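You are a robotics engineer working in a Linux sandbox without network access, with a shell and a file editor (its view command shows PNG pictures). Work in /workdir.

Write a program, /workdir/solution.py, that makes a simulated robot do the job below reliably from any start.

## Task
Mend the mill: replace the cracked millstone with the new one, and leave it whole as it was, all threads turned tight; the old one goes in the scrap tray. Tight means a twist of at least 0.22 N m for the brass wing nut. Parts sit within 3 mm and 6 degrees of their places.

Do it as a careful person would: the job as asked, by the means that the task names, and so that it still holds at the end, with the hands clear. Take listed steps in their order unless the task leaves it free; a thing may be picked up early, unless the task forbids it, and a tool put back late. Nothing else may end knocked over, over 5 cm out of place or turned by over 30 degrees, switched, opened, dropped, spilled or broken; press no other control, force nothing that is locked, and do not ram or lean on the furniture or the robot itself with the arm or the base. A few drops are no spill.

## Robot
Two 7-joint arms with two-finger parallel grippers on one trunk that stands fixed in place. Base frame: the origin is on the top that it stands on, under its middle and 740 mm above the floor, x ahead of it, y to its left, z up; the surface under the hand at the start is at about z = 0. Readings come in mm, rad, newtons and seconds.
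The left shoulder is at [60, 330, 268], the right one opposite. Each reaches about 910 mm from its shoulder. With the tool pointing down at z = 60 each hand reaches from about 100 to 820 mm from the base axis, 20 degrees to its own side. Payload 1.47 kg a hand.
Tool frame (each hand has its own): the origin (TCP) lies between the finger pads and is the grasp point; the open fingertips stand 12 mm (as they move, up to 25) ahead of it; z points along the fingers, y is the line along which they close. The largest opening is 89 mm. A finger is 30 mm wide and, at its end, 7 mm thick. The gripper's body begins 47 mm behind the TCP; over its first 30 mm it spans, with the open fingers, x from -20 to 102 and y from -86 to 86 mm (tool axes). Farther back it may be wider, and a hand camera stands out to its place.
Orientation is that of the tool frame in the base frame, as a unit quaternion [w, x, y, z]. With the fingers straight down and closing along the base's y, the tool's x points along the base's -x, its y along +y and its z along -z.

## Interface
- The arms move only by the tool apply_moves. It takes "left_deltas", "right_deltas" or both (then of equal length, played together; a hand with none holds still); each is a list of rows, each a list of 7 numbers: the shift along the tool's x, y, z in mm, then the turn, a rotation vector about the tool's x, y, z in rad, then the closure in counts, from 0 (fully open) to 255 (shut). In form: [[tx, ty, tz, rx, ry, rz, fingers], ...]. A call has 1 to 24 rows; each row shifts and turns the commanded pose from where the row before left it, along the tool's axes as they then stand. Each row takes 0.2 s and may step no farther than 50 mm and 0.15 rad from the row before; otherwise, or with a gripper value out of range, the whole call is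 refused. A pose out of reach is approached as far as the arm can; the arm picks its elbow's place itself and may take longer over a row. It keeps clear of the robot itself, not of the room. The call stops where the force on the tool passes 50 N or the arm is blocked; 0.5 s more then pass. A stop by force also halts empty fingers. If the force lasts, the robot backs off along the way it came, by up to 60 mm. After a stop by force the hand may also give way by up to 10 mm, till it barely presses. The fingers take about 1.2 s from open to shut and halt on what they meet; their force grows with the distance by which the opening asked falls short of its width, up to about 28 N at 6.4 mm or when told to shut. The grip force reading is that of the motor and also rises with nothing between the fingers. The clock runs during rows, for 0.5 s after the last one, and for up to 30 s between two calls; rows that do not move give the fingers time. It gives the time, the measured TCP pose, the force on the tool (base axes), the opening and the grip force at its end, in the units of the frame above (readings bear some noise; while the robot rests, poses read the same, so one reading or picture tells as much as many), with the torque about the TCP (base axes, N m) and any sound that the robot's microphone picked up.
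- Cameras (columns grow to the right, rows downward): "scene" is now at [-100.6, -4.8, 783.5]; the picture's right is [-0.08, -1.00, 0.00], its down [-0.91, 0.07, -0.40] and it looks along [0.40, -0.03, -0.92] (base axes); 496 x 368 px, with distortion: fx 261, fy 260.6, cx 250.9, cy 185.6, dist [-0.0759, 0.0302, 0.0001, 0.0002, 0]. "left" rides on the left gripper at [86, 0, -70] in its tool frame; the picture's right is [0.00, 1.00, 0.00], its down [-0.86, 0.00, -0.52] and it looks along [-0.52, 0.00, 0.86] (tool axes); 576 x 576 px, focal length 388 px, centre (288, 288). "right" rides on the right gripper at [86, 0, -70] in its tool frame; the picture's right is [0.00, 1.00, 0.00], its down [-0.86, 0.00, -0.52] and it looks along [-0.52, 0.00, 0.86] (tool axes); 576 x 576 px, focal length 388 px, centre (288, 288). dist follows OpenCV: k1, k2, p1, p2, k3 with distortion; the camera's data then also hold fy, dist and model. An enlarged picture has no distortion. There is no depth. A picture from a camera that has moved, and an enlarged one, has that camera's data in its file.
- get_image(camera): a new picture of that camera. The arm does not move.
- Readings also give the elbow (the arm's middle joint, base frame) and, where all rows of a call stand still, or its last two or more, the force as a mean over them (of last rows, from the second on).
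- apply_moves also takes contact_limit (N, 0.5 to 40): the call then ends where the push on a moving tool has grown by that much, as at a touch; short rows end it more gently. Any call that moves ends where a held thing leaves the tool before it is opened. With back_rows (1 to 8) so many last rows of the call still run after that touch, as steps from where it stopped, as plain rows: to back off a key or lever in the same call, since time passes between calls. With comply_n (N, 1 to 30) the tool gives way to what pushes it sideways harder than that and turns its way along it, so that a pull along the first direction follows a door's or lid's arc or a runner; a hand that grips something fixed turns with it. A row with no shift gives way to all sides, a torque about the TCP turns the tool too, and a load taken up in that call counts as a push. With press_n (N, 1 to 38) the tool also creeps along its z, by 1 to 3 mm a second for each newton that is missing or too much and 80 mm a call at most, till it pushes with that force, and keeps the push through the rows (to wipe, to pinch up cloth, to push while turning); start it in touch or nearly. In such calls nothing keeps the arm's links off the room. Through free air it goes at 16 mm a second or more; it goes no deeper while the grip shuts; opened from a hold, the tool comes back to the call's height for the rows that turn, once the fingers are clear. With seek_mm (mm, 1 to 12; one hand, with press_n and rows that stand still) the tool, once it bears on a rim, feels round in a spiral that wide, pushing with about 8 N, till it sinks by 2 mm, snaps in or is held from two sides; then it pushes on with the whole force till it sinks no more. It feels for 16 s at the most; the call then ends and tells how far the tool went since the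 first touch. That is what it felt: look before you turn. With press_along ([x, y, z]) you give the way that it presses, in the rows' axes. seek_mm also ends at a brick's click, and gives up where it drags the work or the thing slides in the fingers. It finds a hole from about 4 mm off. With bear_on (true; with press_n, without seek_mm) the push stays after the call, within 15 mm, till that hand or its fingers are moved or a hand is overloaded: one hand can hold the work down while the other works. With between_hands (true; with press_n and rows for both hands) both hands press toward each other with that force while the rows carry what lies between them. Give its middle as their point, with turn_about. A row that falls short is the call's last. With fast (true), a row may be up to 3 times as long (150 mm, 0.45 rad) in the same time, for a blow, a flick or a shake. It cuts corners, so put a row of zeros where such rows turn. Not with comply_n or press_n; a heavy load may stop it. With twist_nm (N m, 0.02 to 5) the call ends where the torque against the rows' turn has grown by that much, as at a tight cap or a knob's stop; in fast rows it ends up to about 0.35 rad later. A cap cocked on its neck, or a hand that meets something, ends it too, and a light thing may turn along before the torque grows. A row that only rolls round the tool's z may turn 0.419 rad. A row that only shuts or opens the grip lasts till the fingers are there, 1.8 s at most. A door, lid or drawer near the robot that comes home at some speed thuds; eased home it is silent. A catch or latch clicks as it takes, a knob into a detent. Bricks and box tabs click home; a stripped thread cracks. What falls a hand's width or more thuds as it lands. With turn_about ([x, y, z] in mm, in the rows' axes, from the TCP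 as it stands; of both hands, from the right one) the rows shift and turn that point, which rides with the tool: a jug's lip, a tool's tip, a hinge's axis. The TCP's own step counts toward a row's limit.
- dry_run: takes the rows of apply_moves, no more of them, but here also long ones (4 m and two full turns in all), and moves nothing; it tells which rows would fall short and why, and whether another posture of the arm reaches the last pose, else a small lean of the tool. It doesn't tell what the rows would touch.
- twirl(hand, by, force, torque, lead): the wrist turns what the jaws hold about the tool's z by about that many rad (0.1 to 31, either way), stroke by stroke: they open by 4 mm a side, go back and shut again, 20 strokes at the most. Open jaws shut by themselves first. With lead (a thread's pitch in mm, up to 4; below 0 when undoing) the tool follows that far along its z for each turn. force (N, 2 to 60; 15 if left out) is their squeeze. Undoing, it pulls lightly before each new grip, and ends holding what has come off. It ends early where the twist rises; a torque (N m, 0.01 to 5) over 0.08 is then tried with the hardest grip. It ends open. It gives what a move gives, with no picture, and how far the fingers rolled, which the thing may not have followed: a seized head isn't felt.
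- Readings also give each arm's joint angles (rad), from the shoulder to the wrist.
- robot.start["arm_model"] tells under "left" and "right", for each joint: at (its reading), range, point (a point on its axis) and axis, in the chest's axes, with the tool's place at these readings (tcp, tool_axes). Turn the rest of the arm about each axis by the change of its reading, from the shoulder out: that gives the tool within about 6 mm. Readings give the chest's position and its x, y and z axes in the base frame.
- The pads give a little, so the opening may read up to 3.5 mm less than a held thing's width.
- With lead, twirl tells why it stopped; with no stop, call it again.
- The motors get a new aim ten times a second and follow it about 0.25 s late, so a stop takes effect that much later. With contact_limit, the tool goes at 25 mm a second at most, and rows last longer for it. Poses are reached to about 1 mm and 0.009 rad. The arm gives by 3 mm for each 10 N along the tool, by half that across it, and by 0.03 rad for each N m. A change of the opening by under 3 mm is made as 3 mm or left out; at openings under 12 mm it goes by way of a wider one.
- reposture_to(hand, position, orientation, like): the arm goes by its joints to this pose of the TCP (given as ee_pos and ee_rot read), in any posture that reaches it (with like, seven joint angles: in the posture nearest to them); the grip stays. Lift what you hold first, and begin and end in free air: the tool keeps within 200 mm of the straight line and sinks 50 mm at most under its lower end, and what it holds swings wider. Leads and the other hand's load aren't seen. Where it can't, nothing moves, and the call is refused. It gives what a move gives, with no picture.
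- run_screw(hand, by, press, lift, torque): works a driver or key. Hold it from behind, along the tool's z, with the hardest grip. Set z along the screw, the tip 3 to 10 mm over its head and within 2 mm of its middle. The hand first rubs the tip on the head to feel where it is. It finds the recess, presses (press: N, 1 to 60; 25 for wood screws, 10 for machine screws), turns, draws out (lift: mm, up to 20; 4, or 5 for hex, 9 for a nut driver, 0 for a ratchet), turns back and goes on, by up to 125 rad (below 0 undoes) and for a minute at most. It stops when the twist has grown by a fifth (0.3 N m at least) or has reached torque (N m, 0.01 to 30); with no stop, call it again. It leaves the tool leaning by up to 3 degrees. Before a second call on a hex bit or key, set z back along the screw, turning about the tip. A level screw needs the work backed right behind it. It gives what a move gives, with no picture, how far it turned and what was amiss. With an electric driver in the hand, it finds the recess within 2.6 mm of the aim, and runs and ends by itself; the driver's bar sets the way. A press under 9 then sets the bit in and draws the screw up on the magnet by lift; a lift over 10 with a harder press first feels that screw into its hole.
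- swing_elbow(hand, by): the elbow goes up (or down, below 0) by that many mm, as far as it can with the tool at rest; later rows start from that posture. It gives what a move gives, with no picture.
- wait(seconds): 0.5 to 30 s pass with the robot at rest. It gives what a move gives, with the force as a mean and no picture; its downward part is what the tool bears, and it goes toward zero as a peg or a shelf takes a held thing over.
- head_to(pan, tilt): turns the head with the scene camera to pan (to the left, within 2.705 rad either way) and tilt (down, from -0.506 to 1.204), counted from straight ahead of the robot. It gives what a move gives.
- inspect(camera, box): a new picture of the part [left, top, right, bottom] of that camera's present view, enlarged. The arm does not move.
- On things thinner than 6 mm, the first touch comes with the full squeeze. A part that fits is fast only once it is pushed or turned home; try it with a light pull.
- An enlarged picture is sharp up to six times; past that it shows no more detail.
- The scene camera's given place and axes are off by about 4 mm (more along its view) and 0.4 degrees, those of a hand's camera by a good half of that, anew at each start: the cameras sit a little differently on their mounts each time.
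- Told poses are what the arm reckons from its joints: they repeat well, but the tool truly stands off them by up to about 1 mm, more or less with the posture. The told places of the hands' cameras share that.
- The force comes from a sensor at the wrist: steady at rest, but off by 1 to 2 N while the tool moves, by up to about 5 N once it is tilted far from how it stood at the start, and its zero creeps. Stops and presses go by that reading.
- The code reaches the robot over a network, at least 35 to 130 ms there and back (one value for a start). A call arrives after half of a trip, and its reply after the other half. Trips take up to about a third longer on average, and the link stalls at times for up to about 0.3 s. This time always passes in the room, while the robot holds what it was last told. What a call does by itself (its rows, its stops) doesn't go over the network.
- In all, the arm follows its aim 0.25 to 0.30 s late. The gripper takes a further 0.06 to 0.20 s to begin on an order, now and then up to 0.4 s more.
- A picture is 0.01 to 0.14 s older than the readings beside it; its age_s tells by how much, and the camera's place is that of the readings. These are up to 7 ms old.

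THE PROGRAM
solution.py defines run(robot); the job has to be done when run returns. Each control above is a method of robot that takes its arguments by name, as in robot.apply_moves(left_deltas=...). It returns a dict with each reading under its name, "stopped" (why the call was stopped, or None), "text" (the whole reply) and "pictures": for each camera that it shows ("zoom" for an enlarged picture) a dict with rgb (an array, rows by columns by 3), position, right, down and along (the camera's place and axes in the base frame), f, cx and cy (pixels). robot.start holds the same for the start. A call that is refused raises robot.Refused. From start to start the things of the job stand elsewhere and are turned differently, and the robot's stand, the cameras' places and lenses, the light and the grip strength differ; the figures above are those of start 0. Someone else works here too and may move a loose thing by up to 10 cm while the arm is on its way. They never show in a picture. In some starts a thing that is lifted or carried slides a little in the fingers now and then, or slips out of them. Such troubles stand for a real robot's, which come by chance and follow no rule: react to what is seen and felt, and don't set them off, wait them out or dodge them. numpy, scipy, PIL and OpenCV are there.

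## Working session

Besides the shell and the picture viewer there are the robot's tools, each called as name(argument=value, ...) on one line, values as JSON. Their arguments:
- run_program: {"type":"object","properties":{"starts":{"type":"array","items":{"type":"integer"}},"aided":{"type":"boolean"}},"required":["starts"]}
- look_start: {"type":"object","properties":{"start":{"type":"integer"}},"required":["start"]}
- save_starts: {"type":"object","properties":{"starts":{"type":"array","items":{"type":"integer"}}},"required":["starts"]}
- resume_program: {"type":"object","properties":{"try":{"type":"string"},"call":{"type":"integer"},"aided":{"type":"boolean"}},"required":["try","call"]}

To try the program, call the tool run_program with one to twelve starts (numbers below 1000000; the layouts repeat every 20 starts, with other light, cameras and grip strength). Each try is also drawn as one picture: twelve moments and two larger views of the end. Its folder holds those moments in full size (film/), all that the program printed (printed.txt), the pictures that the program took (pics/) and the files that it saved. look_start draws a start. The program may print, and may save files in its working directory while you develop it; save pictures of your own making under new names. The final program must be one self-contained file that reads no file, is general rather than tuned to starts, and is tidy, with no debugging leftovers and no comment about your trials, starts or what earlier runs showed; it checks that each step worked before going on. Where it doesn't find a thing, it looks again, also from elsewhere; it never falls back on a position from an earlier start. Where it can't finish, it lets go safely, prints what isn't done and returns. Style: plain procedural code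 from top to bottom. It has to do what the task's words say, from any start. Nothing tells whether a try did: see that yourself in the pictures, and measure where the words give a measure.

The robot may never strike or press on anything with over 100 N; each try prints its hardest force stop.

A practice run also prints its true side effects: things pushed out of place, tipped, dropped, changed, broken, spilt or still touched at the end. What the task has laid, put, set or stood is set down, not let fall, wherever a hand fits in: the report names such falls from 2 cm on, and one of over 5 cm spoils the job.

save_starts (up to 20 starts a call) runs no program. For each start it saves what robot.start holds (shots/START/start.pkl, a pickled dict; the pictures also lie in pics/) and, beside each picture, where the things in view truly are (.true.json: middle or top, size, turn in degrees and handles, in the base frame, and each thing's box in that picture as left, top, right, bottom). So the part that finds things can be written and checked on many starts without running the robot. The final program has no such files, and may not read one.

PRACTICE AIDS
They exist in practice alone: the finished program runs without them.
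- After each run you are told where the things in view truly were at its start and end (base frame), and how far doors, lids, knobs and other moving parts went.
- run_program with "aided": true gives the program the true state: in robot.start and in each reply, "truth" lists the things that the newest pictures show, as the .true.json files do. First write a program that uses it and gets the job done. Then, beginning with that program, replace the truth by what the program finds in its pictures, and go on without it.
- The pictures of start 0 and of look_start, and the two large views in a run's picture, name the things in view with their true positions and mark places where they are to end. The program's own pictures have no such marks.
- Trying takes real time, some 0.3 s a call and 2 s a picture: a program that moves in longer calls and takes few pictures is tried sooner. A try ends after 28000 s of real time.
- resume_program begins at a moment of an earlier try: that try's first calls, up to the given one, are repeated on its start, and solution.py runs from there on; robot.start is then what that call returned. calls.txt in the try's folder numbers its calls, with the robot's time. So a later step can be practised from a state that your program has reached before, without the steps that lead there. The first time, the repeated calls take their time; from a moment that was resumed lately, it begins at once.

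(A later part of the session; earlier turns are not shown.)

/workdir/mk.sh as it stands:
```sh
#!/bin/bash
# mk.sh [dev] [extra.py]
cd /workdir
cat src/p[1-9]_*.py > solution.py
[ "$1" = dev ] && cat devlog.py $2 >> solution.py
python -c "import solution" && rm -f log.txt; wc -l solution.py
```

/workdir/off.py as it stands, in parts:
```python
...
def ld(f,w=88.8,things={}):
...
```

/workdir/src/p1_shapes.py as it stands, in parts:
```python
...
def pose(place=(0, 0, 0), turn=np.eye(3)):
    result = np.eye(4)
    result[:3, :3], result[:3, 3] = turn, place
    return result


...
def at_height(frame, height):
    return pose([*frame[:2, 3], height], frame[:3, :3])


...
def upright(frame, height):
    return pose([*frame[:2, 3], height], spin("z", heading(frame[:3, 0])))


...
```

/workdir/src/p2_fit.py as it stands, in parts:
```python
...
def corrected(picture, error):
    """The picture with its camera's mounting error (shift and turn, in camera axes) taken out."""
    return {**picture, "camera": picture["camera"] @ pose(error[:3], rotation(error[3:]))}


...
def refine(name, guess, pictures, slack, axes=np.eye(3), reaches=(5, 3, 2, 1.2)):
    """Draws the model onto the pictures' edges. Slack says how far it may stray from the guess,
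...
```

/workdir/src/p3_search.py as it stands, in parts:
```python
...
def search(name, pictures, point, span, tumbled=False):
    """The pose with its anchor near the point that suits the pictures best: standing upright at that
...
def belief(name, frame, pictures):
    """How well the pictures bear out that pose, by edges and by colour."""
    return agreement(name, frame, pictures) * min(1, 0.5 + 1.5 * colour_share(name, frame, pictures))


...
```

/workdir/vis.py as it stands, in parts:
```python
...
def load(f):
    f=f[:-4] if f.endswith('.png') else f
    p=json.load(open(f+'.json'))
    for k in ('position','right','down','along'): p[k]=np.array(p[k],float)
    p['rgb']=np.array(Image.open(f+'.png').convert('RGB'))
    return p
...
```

```bash
cd /workdir && cat src/p1_shapes.py; cat src/p3_search.py
```

```text
"""Replace the cracked stone of the corn mill and put the mill together again.

Every part has a small mesh model whose edges are fitted to the pictures. Lengths are in mm,
angles in degrees, and a pose is a 4 x 4 matrix in the base frame. A part's origin is the lower
end of its bore.
"""
import itertools

import cv2
import numpy as np
from numpy.lib.stride_tricks import sliding_window_view
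from numpy.linalg import inv, norm
from scipy.ndimage import binary_erosion, binary_opening, binary_propagation, maximum_filter
from scipy.spatial import cKDTree
from scipy.spatial.transform import Rotation


# ---------------------------------------------------------------- poses

def pose(place=(0, 0, 0), turn=np.eye(3)):
    result = np.eye(4)
    result[:3, :3], result[:3, 3] = turn, place
    return result


def spin(axis, degrees):
    return Rotation.from_euler(axis, degrees, degrees=True).as_matrix()


def rotation(vector):
    return Rotation.from_rotvec(vector).as_matrix()


def rotation_vector(turn):
    return Rotation.from_matrix(turn).as_rotvec()


def moved(frame, points):
    return np.asarray(points, float) @ frame[:3, :3].T + frame[:3, 3]


def shifted(frame, shift):
    return pose(frame[:3, 3] + shift, frame[:3, :3])


def at_height(frame, height):
    return pose([*frame[:2, 3], height], frame[:3, :3])


def heading(vector):
    return np.degrees(np.arctan2(vector[1], vector[0]))


def wrapped(angle, period=360):
    return (angle + period / 2) % period - period / 2


def tilt(frame):
    return np.degrees(np.arccos(np.clip(frame[2, 2], -1, 1)))


def upright(frame, height):
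    return pose([*frame[:2, 3], height], spin("z", heading(frame[:3, 0])))


# ---------------------------------------------------------------- models

def lathe(profile, sides=24, at=(0, 0), square=0):
    """Triangles of a turned solid; the (radius, height) profile runs anticlockwise. With square, its
    quarters are drawn that far apart."""
    angles = (np.arange(sides + 1) + 0.5 * (square > 0)) * 2 * np.pi / sides
    circle = np.stack([np.cos(angles), np.sin(angles)], 1)
    rings = [np.c_[at + r * circle + square * np.sign(r * circle), np.full(sides + 1, z)] for r, z in profile]
    faces = []
    for low, high in zip(rings, rings[1:] + rings[:1]):
        faces += [np.stack([low[:-1], low[1:], high[1:]], 1), np.stack([low[:-1], high[1:], high[:-1]], 1)]
    return np.concatenate(faces)


def tube(inner, outer, bottom, top, **options):
    return lathe([(inner, bottom), (outer, bottom), (outer, top), (inner, top)], **options)


def slab(outline, x0, x1):
    """Triangles of a convex, anticlockwise (y, z) outline drawn out along x."""
    a, b = (np.array([[x, y, z] for y, z in outline], float) for x in (x0, x1))
    faces = []
    for i in range(len(a)):
        faces += [(a[i - 1], a[i], b[i]), (a[i - 1], b[i], b[i - 1])]
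    for i in range(1, len(a) - 1):
        faces += [(b[0], b[i], b[i + 1]), (a[0], a[i + 1], a[i])]
    return np.array(faces)


def block(low, high):
    (x0, y0, z0), (x1, y1, z1) = low, high
    return slab([(y0, z0), (y1, z0), (y1, z1), (y0, z1)], x0, x1)


def model(step, *solids):
    """The faces of the solids, samples along their edges and a cloud of points on their skin."""
    faces, samples = [], []
    for solid in solids:
        normals = np.cross(solid[:, 1] - solid[:, 0], solid[:, 2] - solid[:, 0])
        real = norm(normals, axis=1) > 1e-6
        faces.append(solid[real])
        sides = {}
        for corners, normal in zip(solid[real].round(4) + 0.0, normals[real]):
            for i in range(3):
                ends = tuple(sorted((tuple(corners[i - 1]), tuple(corners[i]))))
                sides.setdefault(ends, []).append(normal / norm(normal))
        for (a, b), pair in sides.items():
            if len(pair) == 2 and pair[0] @ pair[1] < 0.9999:
                run = np.subtract(b, a)
                count = int(np.ceil(norm(run) / step))
                samples += [(a + run * (i + 0.5) / count, run / count, *pair) for i in range(count)]
    faces = np.concatenate(faces)
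    points, runs, normal_a, normal_b = np.array(samples).transpose(1, 0, 2)
    areas = norm(np.cross(faces[:, 1] - faces[:, 0], faces[:, 2] - faces[:, 0]), axis=1) / 2
    random = np.random.default_rng(0)
    chosen = random.choice(len(faces), int(areas.sum() / step ** 2), p=areas / areas.sum())
    skin = np.einsum("ij,ijk->ik", random.dirichlet([1, 1, 1], len(chosen)), faces[chosen])
    return {"faces": faces, "points": points, "runs": runs, "normals": (normal_a, normal_b),
            "sharp": (normal_a * normal_b).sum(1) < 0.75, "skin": np.concatenate([skin, points])}


WING = slab([(8, 2.4), (14.9, 4), (20.8, 11.9), (20.8, 19.4), (15.9, 22.6), (11.8, 19.9), (6.9, 11.8)], -1.6, 1.6)
STONE = model(3, tube(0, 45, 0, 23.4, sides=40), tube(0, 16.1, 23.4, 47.7, sides=6), tube(0, 4.7, 47, 47.8, sides=12))
MODELS = {
    "mill": model(6, block((-89.7, -94.5, 0), (89.7, 94.5, 16.3)), tube(0, 45, 30.3, 55.9, sides=40),
                  lathe([(0, 17.6), (67.8, 17.6), (76.1, 48.1), (73, 50.1), (68, 48.1), (62, 30.3), (0, 30.3)], 48),
                  lathe([(0, 55), (4, 55), (4, 159.7), (3.3, 161.2), (0, 161.2)], 12),
                  *[tube(0, 4.8, 18, 19.3, sides=10, at=(x, y)) for x in (-75, 75) for y in (-80, 80)]),
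    "tray": model(5, lathe([(0, 0), (9, 0), (12, 21.3), (9.5, 21.3), (7, 7), (5.5, 4.5), (3, 3), (0, 3)], 16,
                           square=53)),
    "old stone": STONE,
    "new stone": STONE,
    "crank": model(3, tube(17.2, 24.15, 0, 13.8, sides=6), block((-5.8, -78, 0), (5.8, -21, 6)),
                   block((-5.8, 21, 0), (5.8, 52, 6)), tube(0, 10.8, 0, 9.3, sides=16, at=(0, -85)),
                   lathe([(0, 0), (18.5, 0), (18.5, 20.8), (17.4, 23.4), (15, 24.6), (0, 24.6)], 24, (0, 67)),
                   lathe([(0, 9), (8.5, 9), (11.1, 30), (11.5, 46), (10.5, 53), (7, 57), (0, 58.2)], 16, (0, -85))),
    "hopper": model(2.5, lathe([(4.7, 0), (16.7, 0), (28.1, 19.8), (28.8, 33.9), (26.9, 33.9), (26.9, 20),
                                (14, 2.5), (8.45, 2.5), (8.45, 40), (4.7, 40)])),
    "nut": model(1.5, tube(4, 8.35, 0, 10.7, sides=16), WING, WING * [-1, -1, 1]),
}


def looks(name, colour, radius, grain, period, step, most_tilt, where=lambda x, y, z: z >= 0, anchor=None):
    """How a thing is searched for: as a patch of that colour and radius round its anchor, then in places
    a grain apart and in turns a step apart. Period is the turn about its axis after which it looks alike."""
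    skin = MODELS[name]["skin"]
    marks = np.random.default_rng(0).permutation(skin[where(*skin.T)])[:60]
    return {"colour": colour, "radius": radius, "marks": marks, "grain": grain, "period": period,
            "step": step, "most tilt": most_tilt, "anchor": np.array(anchor or marks.mean(0))}


LOOKS = {
    "mill": looks("mill", "brown", 90, 4, 180, 6, 0, lambda x, y, z: (z > 15) & (np.hypot(x, y) > 82)),
    "tray": looks("tray", "blue", 65, 4, 90, 6, 0, lambda x, y, z: (z > 2) & (np.hypot(x, y) > 52)),
    "old stone": looks("old stone", "dark", 16, 2.5, 60, 12, 60, lambda x, y, z: z > 45),
    "new stone": looks("new stone", "dark", 16, 2.5, 60, 12, 60, lambda x, y, z: z > 45),
    "crank": looks("crank", "red", 18, 3.3, 360, 11, 180, lambda x, y, z: (y > -74) & (z > 3), (0, 67, 18)),
    "hopper": looks("hopper", "grey", 25, 2, 1, 13, 180, lambda x, y, z: np.hypot(x, y) < 16.5),
    "nut": looks("nut", "brass", 11, 1.5, 180, 20, 180),
}
LEAST_BELIEF = {"mill": 0.3, "tray": 0.3, "old stone": 0.33, "new stone": 0.33, "crank": 0.33, "hopper": 0.35,
                "nut": 0.42}
SEAT = {"old stone": 56, "new stone": 56, "crank": 80, "hopper": 104, "nut": 144}
SPINDLE_TOP = 162
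PITCH = 1.25


def reach_of_tips(opening):
    """How far the fingertips stand ahead of the grasp point; the fingers swing on links."""
    return np.sqrt(55 ** 2 - (opening / 2 - 8.9) ** 2) - 30


def hand_blocks(opening):
    """The gripper as boxes (low corner, high corner) in the tool frame."""
    tip, half = reach_of_tips(opening), opening / 2
    finger = [((-16, half, tip - 40), (16, half + 7.5, tip)),
              ((-16, half + 3, tip - 45), (16, half + 16, tip - 15)),
              ((-20, half + 6, tip - 62), (20, half + 27, tip - 33)),
              ((-20, half + 15, -50), (20, 86, tip - 52))]
    other = [((x0, -y1, z0), (x1, -y0, z1)) for (x0, y0, z0), (x1, y1, z1) in finger]
    return np.array(finger + other + [((-22, -86, -75), (50, 86, -47))], float)


CAMERA_AND_WRIST = np.array([((40, -25, -105), (103, 25, -47)), ((-45, -86, -200), (60, 86, -77)),
                             ((-110, -110, -310), (110, 110, -200))], float)


def faces_of(blocks):
    return np.concatenate([block(low, high) for low, high in blocks])


# ---------------------------------------------------------------- searching pictures

def prepared(shot, cover):
    """A picture from the robot with its camera's pose, its colour masks and what hides what in it."""
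    rgb = np.asarray(shot["rgb"])
    axes = Rotation.from_matrix(np.array([shot["right"], shot["down"], shot["along"]]).T).as_matrix()
    picture = {"camera": pose(shot["position"], axes), "f": shot["f"], "centre": np.array([shot["cx"], shot["cy"]]),
               "size": np.array(rgb.shape[1::-1]), "cover": cover,
               "log": cv2.GaussianBlur(np.log(rgb.astype(np.float32) + 25), (0, 0), 0.8)}
    r, g, b = cv2.split(np.log(cv2.GaussianBlur(rgb, (0, 0), 0.8).astype(np.float32) + 8))
    rows, columns = np.nonzero((g > 4.2) & (abs(r - g - 0.22) < 0.14) & (abs(g - b - 0.5) < 0.3))
    x, y, _ = on_ground(picture, np.c_[columns, rows]).T
    ahead = (x > 0) & (abs(y) < 600)
    table = (rows[ahead], columns[ahead]) if ahead.sum() > 200 else ...
    light, red, yellow = (tint - np.median(tint[table]) for tint in (g, r - g, g - b))
    blue = (red < -0.3) & (yellow < -0.45)
    return {**picture, "blue": blue, "red": red > 0.45, "brass": (yellow > 0.25) & (red < 0.3),
            "wood": (abs(red) < 0.09) & (abs(yellow) < 0.16) & (light > -0.9),
            "brown": (red > 0.06) & (red < 0.45) & (light < -0.35) & (yellow < 0.1),
            "grey": (yellow < -0.15) & (red < 0) & ~blue,
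            "dark": (light < -0.4) & (yellow < -0.08) & (red < 0) & ~blue}


def silhouette(picture, faces):
    mask = np.zeros(picture["size"][::-1], np.uint8)
    for corners in np.clip(project(picture, faces), -20000, 20000).astype(np.int32):
        cv2.fillConvexPoly(mask, corners, 1)
    return cv2.dilate(mask, np.ones((5, 5))) > 0


def sampled(picture, mask, xs, ys, height):
    """The mask as it falls on a level grid at that height."""
    grid = np.stack([*np.meshgrid(xs, ys, indexing="ij"), np.full((len(xs), len(ys)), height)], -1)
    pixels = np.clip(project(picture, grid) - 0.5, -9, 9999).astype(np.float32)
    return cv2.remap(mask.astype(np.float32), pixels, None, cv2.INTER_LINEAR)


def patches(name, pictures, middle, span, heights):
    """Patches of the thing's colour and size within span of the middle, as (contrast, point), best first."""
    colour, cell = LOOKS[name]["colour"], LOOKS[name]["radius"] / 4
    xs, ys = (middle[i] + np.arange(-span - 8 * cell, span + 8 * cell, cell) for i in (0, 1))
    contrast = np.zeros((len(heights), len(xs), len(ys)))
    for picture in pictures:
        mask = picture[colour] & picture["clear"]
        for other, faces in picture["cover"].items():
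            if colour in ("grey", "dark") and other in ("old stone", "new stone", "hopper") and other != name:
                mask &= ~silhouette(picture, faces)
        for layer, height in zip(contrast, heights):
            plan = sampled(picture, mask, xs, ys, height)
            layer += (cv2.GaussianBlur(plan, (0, 0), 2.4) - cv2.GaussianBlur(plan, (0, 0), 6)) / len(pictures)
    peaks = np.argwhere((contrast == maximum_filter(contrast, (99, 9, 9))) & (contrast > 0.08))
    found = [(contrast[k, i, j], np.array([xs[i], ys[j], heights[k]])) for k, i, j in peaks]
    return sorted([f for f in found if norm(f[1][:2] - middle[:2]) < span], key=lambda f: -f[0])


def turns_of(name, tumbled):
    """The orientations worth trying: upright ones and, after a fall, tilted ones."""
    period, step = LOOKS[name]["period"], LOOKS[name]["step"]
    turns = [spin("z", yaw) for yaw in np.arange(0, period, step / 2)]
    for lean in np.arange(step, LOOKS[name]["most tilt"] * tumbled + 1, step):
        for way in np.linspace(0, 360, int(360 * np.sin(np.radians(lean)) / step) + 1, endpoint=False):
            turns += [spin("ZYZ", [way, lean, yaw - way]) for yaw in np.arange(0, period, step)]
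    return turns


def response_maps(picture, colour, shrink):
    """Coarse maps of edge strength in eight directions, and a ninth one of the colour."""
    dx, dy = (cv2.Sobel(picture["log"], cv2.CV_32F, *order, scale=0.25) for order in ((1, 0), (0, 1)))
    slopes = [norm(dx * np.float32(np.cos(a)) + dy * np.float32(np.sin(a)), axis=2) for a in np.arange(8) * np.pi / 8]
    maps = []
    for i in range(8):
        edge = np.maximum(slopes[i] - 1.7 * slopes[i - 4], 0)
        maps.append(cv2.dilate(edge ** 2 / (edge ** 2 + 0.08 ** 2), np.ones((int(shrink) | 1,) * 2)))
    maps.append(picture[colour].astype(np.float32))
    maps = [cv2.resize(m * picture["clear"], None, fx=1 / shrink, fy=1 / shrink, interpolation=cv2.INTER_AREA)
            for m in maps]
    return np.array([cv2.GaussianBlur(m, (0, 0), 0.8) - 0.5 * cv2.GaussianBlur(m, (0, 0), 5) for m in maps])


def search(name, pictures, point, span, tumbled=False):
    """The pose with its anchor near the point that suits the pictures best: standing upright at that
    height or, if tumbled, in any orientation."""
    grain, marks, anchor = (LOOKS[name][key] for key in ("grain", "marks", "anchor"))
    ticks = np.arange(-(span // grain), span // grain + 1) * grain
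    shifts = np.stack(np.meshgrid(ticks, ticks, ticks if tumbled else [0]), -1).reshape(-1, 3)
    guesses = [pose(point - turn @ anchor * [1, 1, tumbled], turn) for turn in turns_of(name, tumbled)]
    scores = np.zeros((len(guesses), len(shifts)), np.float32)
    for picture in pictures:
        shrink = max(1, grain * picture["f"] / norm(point - picture["camera"][:3, 3]))
        slides = np.rint((project(picture, point + shifts) - project(picture, point)) / shrink).astype(int)
        pad = min(abs(slides).max(), 60)
        slides = np.clip(slides + pad, 0, 2 * pad)
        maps = np.pad(response_maps(picture, LOOKS[name]["colour"], shrink), ((0, 0), (pad, pad + 1), (pad, pad + 1)))
        windows = sliding_window_view(maps, (2 * pad + 1, 2 * pad + 1), axis=(1, 2))
        for score, guess in zip(scores, guesses):
            pixels, normals, lengths = on_screen(picture, guess, *outline(name, guess, {**picture, "cover": {}}))
            layers = np.rint(np.arctan2(normals[:, 1], normals[:, 0]) * 8 / np.pi).astype(int) % 8
            layers = np.r_[layers, [8] * len(marks)]
            weights = np.r_[lengths / (lengths.sum() + 40), [0.25 / len(marks)] * len(marks)].astype(np.float32)
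            pixels = np.clip(np.r_[pixels, project(picture, moved(guess, marks))], 0, picture["size"] - 1)
            columns, rows = (pixels / shrink).astype(int).T
            score += np.tensordot(weights, windows[layers, rows, columns], 1)[slides[:, 1], slides[:, 0]]
    for score, guess in zip(scores, guesses):
        score[moved(guess, MODELS[name]["points"])[:, 2].min() + shifts[:, 2] < -3 * grain] = -1
    slack = [5, 5, 5, 10, 10, 10] if tumbled else [5, 5, 0, 0, 0, 5]
    fits = [refine(name, shifted(guesses[i], shifts[scores[i].argmax()]), pictures, slack)
            for i in np.argsort(-scores.max(1))[:20 if tumbled else 4]]
    return max(fits, key=lambda fit: belief(name, fit, pictures))


def belief(name, frame, pictures):
    """How well the pictures bear out that pose, by edges and by colour."""
    return agreement(name, frame, pictures) * min(1, 0.5 + 1.5 * colour_share(name, frame, pictures))


def evidence(name, frame, picture):
    """The length of outline that bears out the pose, beyond what chance would give."""
    _, _, lengths = on_screen(picture, frame, *outline(name, frame, picture))
    return (belief(name, frame, [picture]) - 0.2) * lengths.sum()


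def anchor_point(name, frame):
    """The point at which to search for a thing that stands upright about there."""
    return np.r_[moved(frame, LOOKS[name]["anchor"])[:2], frame[2, 3]]


def sight(name, picture, near, span):
    """The likeliest pose of a thing that stands within span of the point and at its height, or None."""
    heights = [near[2] + LOOKS[name]["anchor"][2]]
    fits = [search(name, [picture], np.r_[point[:2], near[2]], 12 + LOOKS[name]["radius"] / 2)
            for _, point in patches(name, [picture], near, span, heights)[:4]]
    return max(fits, key=lambda fit: evidence(name, fit, picture), default=None)


def alike(name, frame, wanted):
    """Of the poses in which the thing looks the same, the one turned most nearly as wanted."""
    period = LOOKS[name]["period"]
    turn = heading((frame[:3, :3].T @ wanted[:3, :3])[:, 0])
    return frame @ pose(turn=spin("z", period * round(turn / period)))
```

```bash
cd /workdir && ./mk.sh && cmp solution.py final_v2.py && echo same; cat off.py; ls runs/048_start84 | head -40; grep -n "#2[2-6][0-9]" runs/048_start84/log.txt | cut -c1-230 | head -70
```

```text
1481 solution.py
same
"""offline harness"""
import glob,json,pickle,time
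from PIL import Image
for _f in sorted(glob.glob('/workdir/src/p[1-3]*.py')): exec(compile(open(_f).read(),_f,'exec'))
np.set_printoptions(precision=2,suppress=True,linewidth=200)
CAM=pose([86,0,-70],np.array([[0,1,0],[-0.8572,0,-0.515],[-0.515,0,0.8572]]).T)
def ld(f,w=88.8,things={}):
    f=f[:-4] if f.endswith('.png') else f
    j=json.load(open(f+'.json'));rgb=np.array(Image.open(f+'.png').convert('RGB'))
    if 'dist' in j:
        K=np.array([[j['f'],0,j['cx']-.5],[0,j['fy'],j['cy']-.5],[0,0,1]]);N=K.copy();N[1,1]=j['f'];rgb=cv2.undistort(rgb,K,np.array(j['dist']),None,N);w=None
    p=prepared({**j,'rgb':rgb},{n:moved(T,MODELS[n]['faces']) for n,T in things.items()});p['rgb']=rgb
    p['cover']['hand']=np.zeros((0,3,3))
    if w is not None: p['tool']=p['camera']@inv(CAM);p['cover']['hand']=moved(p['tool'],np.concatenate([block(*b) for b in hand_blocks(w)]))
    p['clear']=~silhouette(p,p['cover']['hand'])
    return p
def draw(p,items,k=1.5,crop=None):
    im=cv2.resize(p['rgb'],None,fx=k,fy=k,interpolation=cv2.INTER_CUBIC)
    p={**p,'cover':{**p['cover'],**{m:moved(U,MODELS[m]['faces']) for m,U in items.items()}}}
    for n,T in items.items():
        pts,runs=outline(n,T,p)
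        for u,v in project(p,moved(T,pts))*k-0.5: cv2.circle(im,(int(round(u*16)),int(round(v*16))),12,(0,255,0),-1,cv2.LINE_AA,4)
    if crop is not None:
        c,r=crop;u,v=project(p,np.array(c,float))*k;r=int(r);im=cv2.getRectSubPix(im,(2*r,2*r),(int(u)+.5,int(v)+.5))
    return im
def save(ims,f='m.png',cols=None):
    cols=cols or len(ims);h=max(i.shape[0] for i in ims);w=max(i.shape[1] for i in ims)
    W=np.zeros((h*((len(ims)+cols-1)//cols),w*cols,3),np.uint8)
    for k,i in enumerate(ims): W[(k//cols)*h:(k//cols)*h+i.shape[0],(k%cols)*w:(k%cols)*w+i.shape[1]]=i
    Image.fromarray(W).save(f)
def show(T): return '(%.1f %.1f %.1f) yaw %.1f tilt %.1f'%(*T[:3,3],heading(T[:3,0]),tilt(T))
calls.txt
film
film.png
log.txt
pics
printed.txt
snap_105.pkl
snap_113.pkl
snap_122.pkl
snap_130.pkl
snap_139.pkl
snap_147.pkl
snap_160.pkl
snap_171.pkl
snap_180.pkl
snap_191.pkl
snap_200.pkl
snap_211.pkl
snap_220.pkl
snap_232.pkl
solution.py
179:  352 #220    at [-0.7  0.1 -0.6] tool (470.6 240.1 57.2) yaw -147.7 wr 51 w 16.9 F [-0.2, 0.0, -0.4] Tz -0.03 j [-0.3  0.2  0.5  2.4 -0.2  0.6]
180:  352 #220 TAKEN nut left
181:  352 #221    best [330.7  59.6 201.8] yaw -270 wrist_at -45 lean -0 tilt 180 
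182:  357 #222    at [ 0.7 -0.7 -0.1] tool (331.4 58.9 201.7) yaw -269.2 wr -54 w 16.9 F [0.1, 0.1, 0.1] Tz -0.02 j [ 0.1 -0.3  0.6  2.4  0.2  1. ]
183:  357 #223    mill (331.2 59.9 0.0) yaw 0.0 tilt 0.0
184:  357 #223    conv nut 1 (332.4 60.6 173.6) yaw 0.5 tilt 0.9 a 0.72 k 0.84 True err [1.3 0.7 0.1] true yaw 0 tilt 1
185:  357 #223    load nut [-1.6 -0.6 28.1] 0.9 -89.7
186:  358 #224    at [-0.4  0.  -0.4] tool (330.1 57.9 197.7) yaw -269.2 wr -53 w 16.9 F [-0.1, -0.1, 0.0] Tz -0.02 j [ 0.1 -0.3  0.6  2.4  0.2  1. ]
187:  359 #225    at [-0.2 -0.2  0.4] tool (330.3 57.7 194.5) yaw -269.2 wr -53 w 16.9 F [-0.2, -0.1, 0.0] Tz -0.02 j [ 0.1 -0.3  0.6  2.4  0.2  1. ]
188:  360 #226    at [ 0.  -0.2 -0.3] tool (330.5 57.7 191.3) yaw -269.7 wr -53 w 16.9 F [-0.3, 0.0, 0.1] Tz -0.02 j [ 0.1 -0.3  0.6  2.4  0.2  1. ]
189:  361 #227    feel [330.5  57.9 182.1] 4 hit tool (330.4 57.8 187.8) yaw -269.2 wr -53 w 16.9 F [-0.4, 0.0, 0.3] Tz -0.02 j [ 0.1 -0.3  0.6  2.4  0.2  1. ]
190:  361 #228       text: apply_moves ['the left tool went since the first touch: [-0.4, 1.0, -8.0]']
191:  361 #228       STOP stopped in row 2 (left hand): it sank and bears again, or is held from two sides; the commanded pose is now the measured one
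192:  365 #229    feel [330.2  58.7 178.1] 4  tool (330.2 58.7 179.7) yaw -269.2 wr -52 w 16.9 F [-0.8, 0.7, 3.0] Tz -0.03 j [ 0.1 -0.3  0.6  2.4  0.2  1. ]
193:  368 #231    at [0.7 0.  0.7] tool (330.9 58.8 248.4) yaw -269.2 wr -54 w 44.6 F [0.1, -0.1, 0.0] Tz -0.03 j [ 0.1 -0.4  0.6  2.3  0.2  1.2]
194:  368 #232    conv nut 1 (331.3 63.2 144.7) yaw -0.9 tilt 0.5 a 0.63 k 0.56 True err [ 1.4  3.1 -6.8] true yaw 0 tilt 0
195:  368 #232 LETGO nut
196:  368 #233    best [331.6  63.  171.7] yaw 89 wrist_at -46 lean -0 tilt 179 (16.7, 40)
197:  370 #234    at [-0.1 -0.  -0.2] tool (331.5 63.0 246.5) yaw 89.0 wr -57 w 40.0 F [-0.3, 0.1, 0.3] Tz -0.02 j [ 0.1 -0.4  0.6  2.3  0.2  1.2]
198:  370 #235    conv nut 1 (331.1 62.8 144.9) yaw -0.4 tilt 0.9 a 0.67 k 0.57 True err [ 1.3  2.8 -6.6] true yaw 0 tilt 0
199:  371 #236    at [-0.4  0.7 -0.2] tool (331.7 63.0 216.7) yaw 89.5 wr -56 w 40.0 F [-0.2, -0.1, 0.5] Tz -0.02 j [ 0.1 -0.3  0.6  2.4  0.2  1.1]
200:  374 #237    feel [331.5  62.7 171.9] 7  tool (331.5 61.7 171.9) yaw 89.7 wr -54 w 40.0 F [0.0, 0.1, 0.4] Tz -0.02 j [ 0.1 -0.3  0.6  2.4  0.2  0.9]
201:  374 #238    conv nut 1 (330.9 64.3 146.3) yaw 0.2 tilt 0.8 a 0.61 k 0.77 True err [ 1.1  4.3 -5.2] true yaw 0 tilt 0
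202:  375 #239    feel [331.3  64.3 173.3] 7  tool (331.0 64.4 173.0) yaw -269.8 wr -54 w 40.0 F [-0.1, 0.1, 0.2] Tz -0.02 j [ 0.1 -0.3  0.6  2.4  0.2  1. ]
203:  376 #240    at [0.3 0.1 0.4] tool (331.9 64.2 218.4) yaw -269.8 wr -55 w 40.0 F [-0.2, -0.1, 0.3] Tz -0.03 j [ 0.2 -0.3  0.6  2.3  0.2  1.1]
204:  376 #241    best [331.3  64.3 173.3] yaw -270 wrist_at -45 lean -0 tilt 179 (16.7, 40)
205:  378 #242    at [ 0.2  0.  -0.5] tool (331.5 64.3 247.8) yaw -269.8 wr -56 w 40.0 F [-0.1, 0.1, 0.2] Tz -0.03 j [ 0.2 -0.4  0.5  2.3  0.2  1.2]
206:  378 #243    conv nut 1 (331.2 62.2 146.3) yaw 0.4 tilt 0.0 a 0.63 k 0.54 True err [ 1.2  2.2 -5.2] true yaw 0 tilt 0
207:  380 #244    at [-0.4  0.1 -0.1] tool (330.8 62.3 218.2) yaw -269.4 wr -55 w 40.0 F [-0.1, 0.0, 0.0] Tz -0.02 j [ 0.1 -0.3  0.6  2.4  0.2  1.1]
208:  382 #245    feel [331.2  62.2 173.3] 7  tool (330.4 62.7 172.7) yaw -269.9 wr -54 w 40.0 F [-0.4, 0.0, 0.2] Tz -0.02 j [ 0.1 -0.3  0.6  2.4  0.2  0.9]
209:  382 #246    conv nut 1 (331.1 62.6 148.0) yaw 0.9 tilt 0.2 a 0.63 k 0.82 True err [ 1.2  2.6 -3.5] true yaw 0 tilt 0
210:  383 #247    feel [331.2  62.6 175. ] 7  tool (332.0 62.4 175.8) yaw -269.1 wr -54 w 40.0 F [0.1, 0.0, 0.2] Tz -0.02 j [ 0.1 -0.3  0.6  2.4  0.2  0.9]
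211:  385 #248    closed nut tool (330.6 62.2 175.1) yaw -268.8 wr -53 w 16.9 F [-3.6, 1.1, 2.0] Tz -0.04 j [ 0.1 -0.3  0.6  2.4  0.2  1. ]
212:  385 #249       STOP stopped in row 6 (left hand): the force on the tool passed its limit at 56 N (the readings are from after the stop); the commanded pose is now the mea
213:  387 #249    roll 159 True tool (308.8 53.0 173.6) yaw -169.6 wr 42 w 0.0 F [-6.7, 0.7, 0.1] Tz 0.03 j [-0.1 -0.4  0.9  2.4  0.4  1. ]
214:  387 #249    !! take Mishap the nut does not turn tool (308.8 53.0 173.6) yaw -169.6 wr 42 w 0.0 F [-6.7, 0.7, 0.1] Tz 0.03 j [-0.1 -0.4  0.9  2.4  0.4  1. ]
215:  387 #249    !! take Mishap the nut does not turn tool (308.8 53.0 173.6) yaw -169.6 wr 42 w 0.0 F [-6.7, 0.7, 0.1] Tz 0.03 j [-0.1 -0.4  0.9  2.4  0.4  1. ]
216:  391 #251 RECOVER
217:  391 #252    best [331.2  62.6 175. ] yaw -89 wrist_at 135 lean 0 tilt 180 (16.7, 40)
218:  395 #253    at [ 0.6 -0.6  0.2] tool (331.8 62.0 250.2) yaw -89.4 wr 109 w 40.0 F [-0.2, -0.1, 0.1] Tz -0.02 j [-0.4 -0.6  1.   2.3  0.5  1.3]
219:  395 #254    conv nut 1 (331.5 61.2 144.1) yaw -2.8 tilt 0.2 a 0.50 k 0.39 True err [ 1.5  1.2 -7.4] true yaw -4 tilt 0
220:  397 #255    at [-0.2  0.6 -0.1] tool (331.1 61.8 216.0) yaw -92.8 wr 106 w 40.0 F [0.0, -0.1, 0.6] Tz -0.02 j [-0.4 -0.6  1.   2.3  0.5  1.2]
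221:  399 #256    feel [331.4  61.2 171.1] 7  tool (331.3 60.8 170.8) yaw -92.8 wr 106 w 40.0 F [-0.2, 0.0, 0.6] Tz -0.02 j [-0.4 -0.6  1.1  2.4  0.6  1.1]
222:  399 #257    conv nut 1 (331.3 61.8 144.9) yaw -5.0 tilt 0.2 a 0.46 k 0.49 True err [ 1.3  1.8 -6.6] true yaw -4 tilt 0
223:  400 #258    feel [331.2  61.8 171.9] 7  tool (331.5 62.5 171.8) yaw -95.1 wr 103 w 40.0 F [0.0, -0.1, 0.0] Tz -0.02 j [-0.4 -0.5  1.1  2.4  0.6  1.1]
224:  402 #259    closed nut tool (330.5 62.2 171.4) yaw -95.1 wr 103 w 16.9 F [-2.8, 0.4, 0.7] Tz -0.03 j [-0.4 -0.5  1.1  2.4  0.6  1.1]
225:  411 #263    at [-0.5 -0.  -0. ] tool (330.7 59.9 171.2) yaw -113.7 wr 90 w 51.5 F [0.0, 0.2, 0.6] Tz -0.02 j [-0.3 -0.4  1.   2.4  0.5  1. ]
226:  412 #264    closed nut tool (330.5 60.0 171.2) yaw -113.7 wr 90 w 16.9 F [-1.3, 0.7, 0.4] Tz -0.03 j [-0.3 -0.4  1.   2.4  0.5  1. ]
227:  420 #268    at [0.6 0.5 0.4] tool (331.8 60.4 171.1) yaw -118.9 wr 86 w 51.5 F [-0.3, -0.2, 0.4] Tz -0.02 j [-0.3 -0.4  1.   2.4  0.4  1. ]
228:  422 #269    closed nut tool (330.6 60.9 170.7) yaw -118.9 wr 86 w 16.9 F [-2.1, 2.0, 1.6] Tz -0.03 j [-0.3 -0.4  1.   2.4  0.4  1. ]
```

```bash
cd /workdir && python - <<'E'
import json,glob
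f=sorted(glob.glob('shots/8/pics/*.true.json'))
for g in f[:3]:
    j=json.load(open(g))
    for o in (j if isinstance(j,list) else j.get('things',j)):
        if 'crank' in str(o) or 'stone' in str(o): print(g[-25:],o)
E
cat x_b.py; grep -n "#29[0-9]\|#30[0-9]" runs/048_start108/log.txt | cut -c1-200
```

```text
8/pics/000_left.true.json {'name': 'new millstone', 'centre': [217.0, -140.0, 24.0], 'size': [90.0, 90.0, 48.0], 'yaw': -99.0, 'tilt': 0, 'foot_top_z': [0.0, 48.0]}
8/pics/000_left.true.json {'name': 'mill crank', 'centre': [280.0, 55.0, 109.0], 'size': [182.0, 48.0, 58.0], 'yaw': -90.0, 'tilt': 0, 'foot_top_z': [80.0, 138.0], 'box': [0, 0, 127, 76]}
8/pics/000_left.true.json {'name': 'cracked millstone', 'centre': [280.0, 60.0, 80.0], 'size': [90.0, 90.0, 48.0], 'yaw': -90.0, 'tilt': 0, 'foot_top_z': [56.0, 104.0], 'box': [0, 0, 89, 104]}
/pics/000_right.true.json {'name': 'new millstone', 'centre': [217.0, -140.0, 24.0], 'size': [90.0, 90.0, 48.0], 'yaw': -99.0, 'tilt': 0, 'foot_top_z': [0.0, 48.0]}
/pics/000_right.true.json {'name': 'mill crank', 'centre': [280.0, 55.0, 109.0], 'size': [182.0, 48.0, 58.0], 'yaw': -90.0, 'tilt': 0, 'foot_top_z': [80.0, 138.0]}
/pics/000_right.true.json {'name': 'cracked millstone', 'centre': [280.0, 60.0, 80.0], 'size': [90.0, 90.0, 48.0], 'yaw': -90.0, 'tilt': 0, 'foot_top_z': [56.0, 104.0]}
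/pics/000_scene.true.json {'name': 'new millstone', 'centre': [217.0, -140.0, 24.0], 'size': [90.0, 90.0, 48.0], 'yaw': -99.0, 'tilt': 0, 'foot_top_z': [0.0, 48.0], 'box': [299, 190, 322, 213]}
/pics/000_scene.true.json {'name': 'mill crank', 'centre': [280.0, 55.0, 109.0], 'size': [182.0, 48.0, 58.0], 'yaw': -90.0, 'tilt': 0, 'foot_top_z': [80.0, 138.0], 'box': [247, 156, 295, 176]}
/pics/000_scene.true.json {'name': 'cracked millstone', 'centre': [280.0, 60.0, 80.0], 'size': [90.0, 90.0, 48.0], 'yaw': -90.0, 'tilt': 0, 'foot_top_z': [56.0, 104.0], 'box': [256, 159, 279, 181]}
def _body():
    seat=state['places']['crank']
    grip=pointing_down([0,-85,45],90)
    set_jaws(40)
    travel(seat@grip@pose([0,0,-60]));follow([seat@grip@pose([0,0,-60])],20);_tr('above')
    feel_to(seat@grip,7);_tr('round')
    for k in range(8):
        play([[0,-2,0,0,0,0]]);call('wait',seconds=0.5);_tr('push')
        if norm(reading('wrist_force'))>15: break
    for k in range(14):
        play([[0,3,0,0,0,0]]);call('wait',seconds=0.5);_tr('back')
        if norm(reading('wrist_force'))>15: break
221:  486 #292    at [ 0.1 -0.1  0.4] tool (280.4 60.8 172.4) yaw -142.9 wr 86 w 52.0 F [0.0, 0.0, -0.3] Tz -0.01 j [ 0.8 -0.3  0.1  2.5  0.   0.9]
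222:  487 #293    closed nut tool (280.5 60.7 172.3) yaw -142.9 wr 86 w 16.8 F [0.6, -0.7, -0.1] Tz 0.00 j [ 0.8 -0.3  0.1  2.5  0.   0.9]
223:  496 #297    at [-0.3  0.5  0.5] tool (280.0 61.4 171.9) yaw -144.3 wr 84 w 52.0 F [0.2, -0.3, 0.4] Tz -0.01 j [ 0.7 -0.3  0.2  2.6  0.1  0.9]
224:  498 #298    closed nut tool (280.4 60.8 171.8) yaw -144.3 wr 84 w 16.8 F [0.0, 0.0, 0.5] Tz -0.01 j [ 0.7 -0.3  0.2  2.6  0.1  0.9]
225:  498 #299       STOP stopped in row 12 (left hand): the torque grew by the amount asked; the commanded pose is now the measured one
226:  501 #299    roll -179 True tool (279.8 60.5 171.1) yaw 50.4 wr -73 w 16.3 F [-0.3, -0.5, 0.3] Tz -0.14 j [ 1.2 -0.4 -0.3  2.6 -0.1  0.9]
227:  501 #300    roll -3 False tool (279.8 60.6 171.1) yaw 47.9 wr -76 w 16.3 F [0.6, 0.3, 0.5] Tz -0.03 j [ 1.2 -0.4 -0.3  2.6 -0.1  0.9]
228:  503 #302    roll -3 False tool (279.9 60.6 171.1) yaw 44.7 wr -79 w 16.1 F [0.5, 0.1, 0.0] Tz -0.02 j [ 1.2 -0.4 -0.3  2.6 -0.1  0.9]
229:  505 #304    roll -3 False tool (279.8 60.5 171.1) yaw 42.5 wr -81 w 16.1 F [-0.6, -0.1, 0.0] Tz 0.43 j [ 1.2 -0.4 -0.3  2.6 -0.1  0.9]
230:  507 #306    roll -3 False tool (279.8 60.5 171.1) yaw 40.0 wr -83 w 16.8 F [-1.2, -0.1, 0.9] Tz 0.75 j [ 1.2 -0.4 -0.3  2.6 -0.1  0.9]
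231:  511 #309    at [0.3 0.  0. ] tool (280.1 60.5 241.1) yaw 38.9 wr -84 w 51.3 F [0.0, -0.2, 0.1] Tz 0.00 j [ 1.2 -0.4 -0.3  2.4 -0.1  1.2]
```

```bash
cd /workdir && cat > t27.py <<'E'
from off import *
import re,sys
# nut on the spindle right after it has been let go: compare ways to measure it
def off_axis(T,W): return norm(T[:2,3]-W['mill'][:2,3])
for d in sorted(glob.glob('runs/048_*')):
    L=open(d+'/log.txt').read().split('\n')
    ns=[int(re.search(r'#(\d+)',l)[1]) for l in L if 'LETGO nut' in l]
    C=[l.split() for l in open(d+'/calls.txt') if l[0].isdigit()]
    F=[f for f in sorted(glob.glob(d+'/pics/*_left.png')+glob.glob(d+'/pics/*_right.png')) if '/000_' not in f]
    for n in ns[1:]:
        _,st,W,ls,H=pickle.load(open(d+'/snap_%03d.pkl'%n,'rb'))
        if 'nut' not in W or off_axis(W['nut'],W)>10: continue
        k=sum(1 for c in C if int(c[0])<=n and c[3]=='get_image')
        for kk,w in ((k-1,44.6),(k,40),(k+1,40)):
            G=pose([*W['mill'][:2,3],151],upright(W['nut'],0)[:3,:3])
            p=corrected(ld(F[kk],w,{**W,'nut':G}),st['camera error'][st['hand']])
            out=[]
            for sl in ([2,2,1,.5,.5,5],[.5,.5,2,.5,.5,5],[.25,.25,3,.5,.5,5]):
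                for h in (151,144):
                    f=refine('nut',at_height(G,h),[p],sl)
                    out.append('z%.1f o%.1f b%.2f'%(f[2,3],off_axis(f,W),belief('nut',f,[p])))
                out.append('|')
            print(d[14:],kk-k,*out)
E
python t27.py
```

```text
103 -1 z151.3 o0.6 b0.59 z143.9 o0.7 b0.44 | z152.1 o0.1 b0.60 z144.3 o0.2 b0.42 | z152.3 o0.0 b0.60 z144.5 o0.1 b0.42 |
103 0 z151.6 o0.3 b0.63 z143.8 o0.5 b0.44 | z152.4 o0.1 b0.64 z141.9 o0.5 b0.50 | z152.3 o0.0 b0.64 z141.5 o0.3 b0.49 |
103 1 z151.4 o0.3 b0.74 z144.3 o2.0 b0.51 | z151.6 o0.1 b0.74 z143.4 o0.4 b0.44 | z151.7 o0.0 b0.75 z143.4 o0.1 b0.44 |
104 -1 z151.7 o0.4 b0.67 z143.7 o0.8 b0.48 | z152.4 o0.2 b0.67 z142.1 o0.1 b0.49 | z152.4 o0.2 b0.67 z141.8 o0.0 b0.49 |
104 0 z151.7 o0.2 b0.59 z143.6 o0.2 b0.44 | z152.1 o0.3 b0.63 z142.9 o0.1 b0.42 | z152.2 o0.1 b0.60 z141.6 o0.0 b0.47 |
104 1 z151.4 o0.3 b0.71 z143.9 o1.5 b0.51 | z151.6 o0.0 b0.71 z144.8 o0.3 b0.51 | z151.6 o0.0 b0.71 z144.6 o0.1 b0.50 |
106 -1 z151.0 o0.7 b0.65 z143.8 o0.7 b0.51 | z151.5 o0.3 b0.65 z142.3 o0.1 b0.51 | z151.9 o0.1 b0.65 z142.2 o0.1 b0.51 |
106 0 z151.3 o0.5 b0.61 z143.7 o0.7 b0.47 | z151.9 o0.3 b0.62 z142.5 o0.2 b0.47 | z152.0 o0.2 b0.62 z142.3 o0.1 b0.47 |
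106 1 z151.2 o0.6 b0.74 z145.3 o1.7 b0.52 | z151.5 o0.5 b0.74 z143.6 o0.5 b0.47 | z151.5 o0.4 b0.74 z143.3 o0.3 b0.46 |
107 -1 z151.6 o0.2 b0.64 z143.4 o1.0 b0.49 | z151.7 o0.2 b0.65 z141.6 o0.2 b0.49 | z151.5 o0.1 b0.64 z140.8 o0.1 b0.50 |
107 0 z151.4 o0.5 b0.64 z143.3 o0.8 b0.46 | z151.5 o0.5 b0.66 z141.6 o0.2 b0.46 | z151.6 o0.2 b0.62 z140.9 o0.2 b0.47 |
107 1 z151.1 o0.4 b0.73 z144.7 o1.1 b0.52 | z151.2 o0.3 b0.73 z144.1 o0.4 b0.54 | z151.3 o0.3 b0.73 z143.7 o0.3 b0.54 |
108 -1 z151.3 o0.2 b0.64 z143.5 o1.1 b0.51 | z151.5 o0.2 b0.64 z142.0 o0.1 b0.53 | z151.4 o0.1 b0.64 z141.6 o0.0 b0.53 |
108 0 z151.7 o0.4 b0.66 z143.3 o1.1 b0.49 | z151.7 o0.4 b0.66 z141.3 o0.2 b0.50 | z151.4 o0.2 b0.65 z140.7 o0.0 b0.50 |
108 1 z151.2 o0.2 b0.75 z144.5 o1.6 b0.48 | z151.3 o0.1 b0.75 z144.4 o0.3 b0.52 | z151.3 o0.1 b0.75 z144.2 o0.1 b0.51 |
112 -1 z150.7 o0.3 b0.59 z143.8 o1.0 b0.47 | z150.7 o0.3 b0.59 z142.1 o0.4 b0.47 | z150.9 o0.2 b0.59 z141.6 o0.2 b0.47 |
112 0 z151.5 o0.4 b0.59 z143.9 o1.3 b0.49 | z151.8 o0.4 b0.58 z142.4 o0.5 b0.49 | z151.6 o0.2 b0.56 z141.6 o0.2 b0.48 |
112 1 z151.2 o0.5 b0.70 z144.0 o1.0 b0.52 | z151.4 o0.4 b0.70 z143.2 o0.4 b0.51 | z151.5 o0.3 b0.69 z142.7 o0.3 b0.52 |
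113 -1 z152.1 o0.4 b0.63 z143.7 o0.7 b0.49 | z152.5 o0.1 b0.66 z142.8 o0.1 b0.47 | z152.7 o0.0 b0.66 z142.5 o0.0 b0.48 |
113 0 z151.7 o0.5 b0.64 z143.6 o0.7 b0.47 | z152.5 o0.2 b0.65 z142.3 o0.2 b0.49 | z152.6 o0.2 b0.65 z142.1 o0.1 b0.48 |
113 1 z151.1 o1.4 b0.70 z143.6 o0.8 b0.47 | z151.8 o0.5 b0.70 z143.1 o0.2 b0.42 | z152.1 o0.2 b0.70 z143.3 o0.0 b0.42 |
116 -1 z151.2 o0.2 b0.59 z143.9 o0.8 b0.47 | z151.5 o0.1 b0.58 z142.6 o0.2 b0.47 | z151.5 o0.0 b0.58 z142.2 o0.1 b0.47 |
116 0 z150.9 o0.1 b0.57 z143.6 o1.0 b0.44 | z151.0 o0.1 b0.57 z141.7 o0.3 b0.44 | z150.8 o0.0 b0.58 z141.3 o0.2 b0.45 |
116 1 z151.5 o0.2 b0.68 z144.7 o0.6 b0.52 | z151.7 o0.2 b0.68 z144.6 o0.4 b0.54 | z151.7 o0.1 b0.68 z144.3 o0.2 b0.52 |
117 -1 z151.5 o0.3 b0.64 z143.6 o0.3 b0.46 | z151.5 o0.3 b0.64 z142.7 o0.1 b0.44 | z151.3 o0.2 b0.64 z142.4 o0.0 b0.44 |
117 0 z152.3 o0.4 b0.64 z143.7 o1.3 b0.49 | z152.5 o0.5 b0.64 z141.5 o0.3 b0.49 | z152.0 o0.2 b0.65 z140.9 o0.1 b0.50 |
117 1 z151.4 o0.3 b0.70 z144.3 o1.7 b0.51 | z151.6 o0.2 b0.71 z142.4 o0.4 b0.50 | z151.6 o0.1 b0.71 z142.0 o0.2 b0.50 |
118 -1 z152.1 o0.0 b0.61 z143.6 o1.2 b0.51 | z152.6 o0.2 b0.62 z142.0 o0.3 b0.50 | z152.4 o0.1 b0.62 z141.3 o0.1 b0.49 |
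118 0 z151.6 o0.2 b0.53 z143.9 o0.7 b0.44 | z152.1 o0.1 b0.54 z142.9 o0.4 b0.45 | z152.0 o0.1 b0.56 z142.4 o0.2 b0.46 |
118 1 z150.9 o0.8 b0.72 z144.7 o1.6 b0.48 | z151.3 o0.4 b0.72 z144.8 o0.3 b0.53 | z151.5 o0.2 b0.71 z144.8 o0.2 b0.52 |
119 -1 z152.0 o0.3 b0.61 z143.6 o1.3 b0.46 | z151.9 o0.2 b0.64 z141.7 o0.3 b0.45 | z151.6 o0.1 b0.66 z141.0 o0.1 b0.45 |
119 0 z152.2 o0.4 b0.59 z144.1 o0.9 b0.47 | z152.4 o0.4 b0.59 z142.9 o0.3 b0.47 | z151.9 o0.1 b0.62 z142.2 o0.1 b0.45 |
119 1 z151.0 o0.4 b0.72 z144.9 o1.5 b0.51 | z151.2 o0.3 b0.71 z143.2 o0.4 b0.50 | z151.2 o0.2 b0.71 z143.0 o0.2 b0.49 |
84 -1 z151.2 o0.6 b0.62 z143.9 o0.6 b0.49 | z152.1 o0.3 b0.62 z143.0 o0.2 b0.50 | z152.3 o0.2 b0.63 z142.7 o0.1 b0.49 |
84 0 z150.5 o0.3 b0.67 z143.8 o0.7 b0.51 | z150.5 o0.2 b0.67 z142.3 o0.2 b0.51 | z150.8 o0.1 b0.65 z141.9 o0.1 b0.51 |
84 1 z151.6 o0.2 b0.72 z144.4 o1.7 b0.47 | z151.6 o0.2 b0.71 z143.5 o0.3 b0.44 | z151.6 o0.2 b0.73 z143.0 o0.1 b0.47 |
```

```bash
cd /workdir && cat > t_loop2.py <<'E'
import numpy as np, time
from scipy.spatial.transform import Rotation as R
C = (89.5 - 36) / 0.353
SEED, LIMIT = 1, 900
TURNS = {0: 3, 10: 0, 16: 0.5, 22: -0.5}
def truth(robot):
    r = robot.get_image(camera="left")
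    t = {o["name"]: o for o in r.get("truth", []) if "centre" in o}
    return {k[-5:]: tuple(int(v) for v in (*t[k]["centre"], t[k]["yaw"])) for k in ("mill crank", "brass wing nut", "mill hopper", "new millstone") if k in t}
def roll(robot, deg, c, per=23, **k):
    n = int(abs(deg) / per) + 1
    return robot.apply_moves(left_deltas=[[0, 0, 0, 0, 0, -float(np.radians(deg)) / n, c]] * n, **k)
def jaws(robot, c):
    return robot.apply_moves(left_deltas=[[0, 0, 0, 0, 0, 0, c]] * 2)
def yaw(r):
    w, x, y, z = r["left_ee_rot"]
    return np.degrees(np.arctan2(1 - 2 * (x * x + z * z), 2 * (x * y - w * z))) - 90
def recentre(robot, r, want, c, at):
    d = (want - yaw(r) + 180) % 360 - 180
    if abs(d) > 7: r = roll(robot, d, c)
    w, x, y, z = r["left_ee_rot"]
    M = R.from_quat([x, y, z, w]).as_matrix()
    G = R.from_euler("ZY", [want, 180], degrees=True).as_matrix()
    d = M.T @ (at - r["left_ee_pos"]); n = int(np.linalg.norm(d) / 20) + 1
    rv = R.from_matrix(M.T @ G).as_rotvec()
    return robot.apply_moves(left_deltas=[[*map(float, d / n), 0, 0, 0, c]] * n + [[0, 0, 0, *map(float, rv), c], [0, 0, 0, 0, 0, 0, c]])
def finish(robot):
    r = roll(robot, -100, 255, 15, twist_nm=0.3)
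    tz = [r["left_torque"][2]]
    for k in range(10):
        roll(robot, -3, 255); r = robot.wait(seconds=0.5); tz.append(r["left_torque"][2])
        if tz[-1] > 0.36: break
    return jaws(robot, C), tz
def turn_crank(robot, r, deg):
    mid = np.array([280.3, 60.6, 230]); kx = 280.3 + 85 * np.sin(np.radians(deg))
    O = (89.5 - 44) / 0.353
    r = recentre(robot, r, yaw(r), C, mid)
    r = recentre(robot, r, 90, O, np.array([kx, -24.4, 200]))
    r = recentre(robot, r, 90, O, np.array([kx, -24.4, 130]))
    r = jaws(robot, (89.5 - 22) / 0.353); r = jaws(robot, O)
    r = recentre(robot, r, 90, O, np.array([kx, -24.4, 200]))
    r = recentre(robot, r, 90, C, mid)
    t = truth(robot); print("turned", deg, t)
    r = recentre(robot, r, (t["g nut"][3] - 30) % 180 + 30, C, mid)
    return recentre(robot, r, yaw(r), C, np.array([280.3, 60.6, 171])), t
def run(robot):
    t0 = time.time()
    rng = np.random.default_rng(SEED)
    r = roll(robot, -110, 255); r = jaws(robot, C)
    last = truth(robot); print(last); out = []
    for cycle in range(99):
        at = np.array([280.3, 60.6, 171]) + rng.uniform(-0.5, 0.5, 3)
        if cycle:
            r = recentre(robot, r, (last["g nut"][3] - 30) % 180 + 30 + rng.uniform(-3, 3), C, at)
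            jaws(robot, 255)
            r = roll(robot, 80, 255); r = jaws(robot, C)
        if cycle in TURNS:
            r, last = turn_crank(robot, r, TURNS[cycle])
        lo = 80 if cycle else 30
        r = recentre(robot, r, (truth(robot)["g nut"][3] - lo) % 180 + lo + rng.uniform(-3, 3), C, at)
        jaws(robot, 255)
        r, tz = finish(robot)
        t = truth(robot); out.append((len(tz) - 1, tz[-1], t["g nut"][3]))
        if any(t[k] != last[k] for k in ("crank", "stone", "opper")): print(cycle, tz, t)
        last = t
        if t["crank"][2] > 111 or time.time() - t0 > LIMIT: break
    print(len(out), out)
E
cp t_loop2.py solution.py
```

```text
(no output)
```

resume_program(try="048_start108", call=298, aided=true)

```text
start 108: the program ran to its end; ended at 780 s after 260 calls; force stops 0; side effects: none; picture: runs/055_start108/film.png
truly, at the start (base frame, mm): new millstone middle [217.0, -140.0, 24.0], turned -99.0 degrees; mill crank middle [280.0, 55.0, 109.0], turned -90.0 degrees; mill hopper middle [280.0, 60.0, 124.0], turned -90.0 degrees; brass wing nut middle [280.0, 60.0, 155.0], turned -90.0 degrees; cracked millstone middle [280.0, 60.0, 80.0], turned -90.0 degrees; scrap tray top [250.0, 270.0, 4.0], turned -90.0 degrees; corn mill leaflet middle [524.0, -51.0, 133.0], turned -79.0 degrees; scrap tray middle [250.0, 270.0, 11.0], turned -90.0 degrees; canning jar middle [650.0, 460.0, 84.0], turned -76.0 degrees
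truly, at the end (base frame, mm): new millstone middle [280.0, 60.0, 80.0], turned -90.0 degrees; mill crank middle [280.0, 55.0, 109.0], turned -89.0 degrees; mill hopper middle [281.0, 60.0, 124.0], turned -90.0 degrees; brass wing nut middle [280.0, 60.0, 155.0], turned -121.0 degrees; cracked millstone middle [250.0, 270.0, 28.0], turned -90.0 degrees; scrap tray top [250.0, 270.0, 4.0], turned -90.0 degrees; scrap tray middle [250.0, 270.0, 11.0], turned -90.0 degrees; corn mill leaflet middle [524.0, -51.0, 133.0], turned -79.0 degrees
{'crank': (280, 55, 109, -90), 'g nut': (280, 60, 156, -73), 'opper': (281, 60, 124, -90), 'stone': (280, 60, 80, -90)}
turned 3 {'crank': (281, 55, 109, -88), 'g nut': (280, 60, 156, -73), 'opper': (281, 60, 124, -90), 'stone': (280, 60, 80, -90)}
turned 0 {'crank': (280, 55, 109, -89), 'g nut': (280, 60, 156, -63), 'opper': (281, 60, 124, -90), 'stone': (280, 60, 80, -90)}
11 [(5, 0.47, -120), (6, 0.43, -122), (5, 0.52, -120), (4, 0.42, -118), (4, 0.46, -113), (5, 0.51, -120), (5, 0.44, -121), (5, 0.62, -121), (5, 0.56, -120), (5, 0.41, -120), (5, 0.54, -121)]
```

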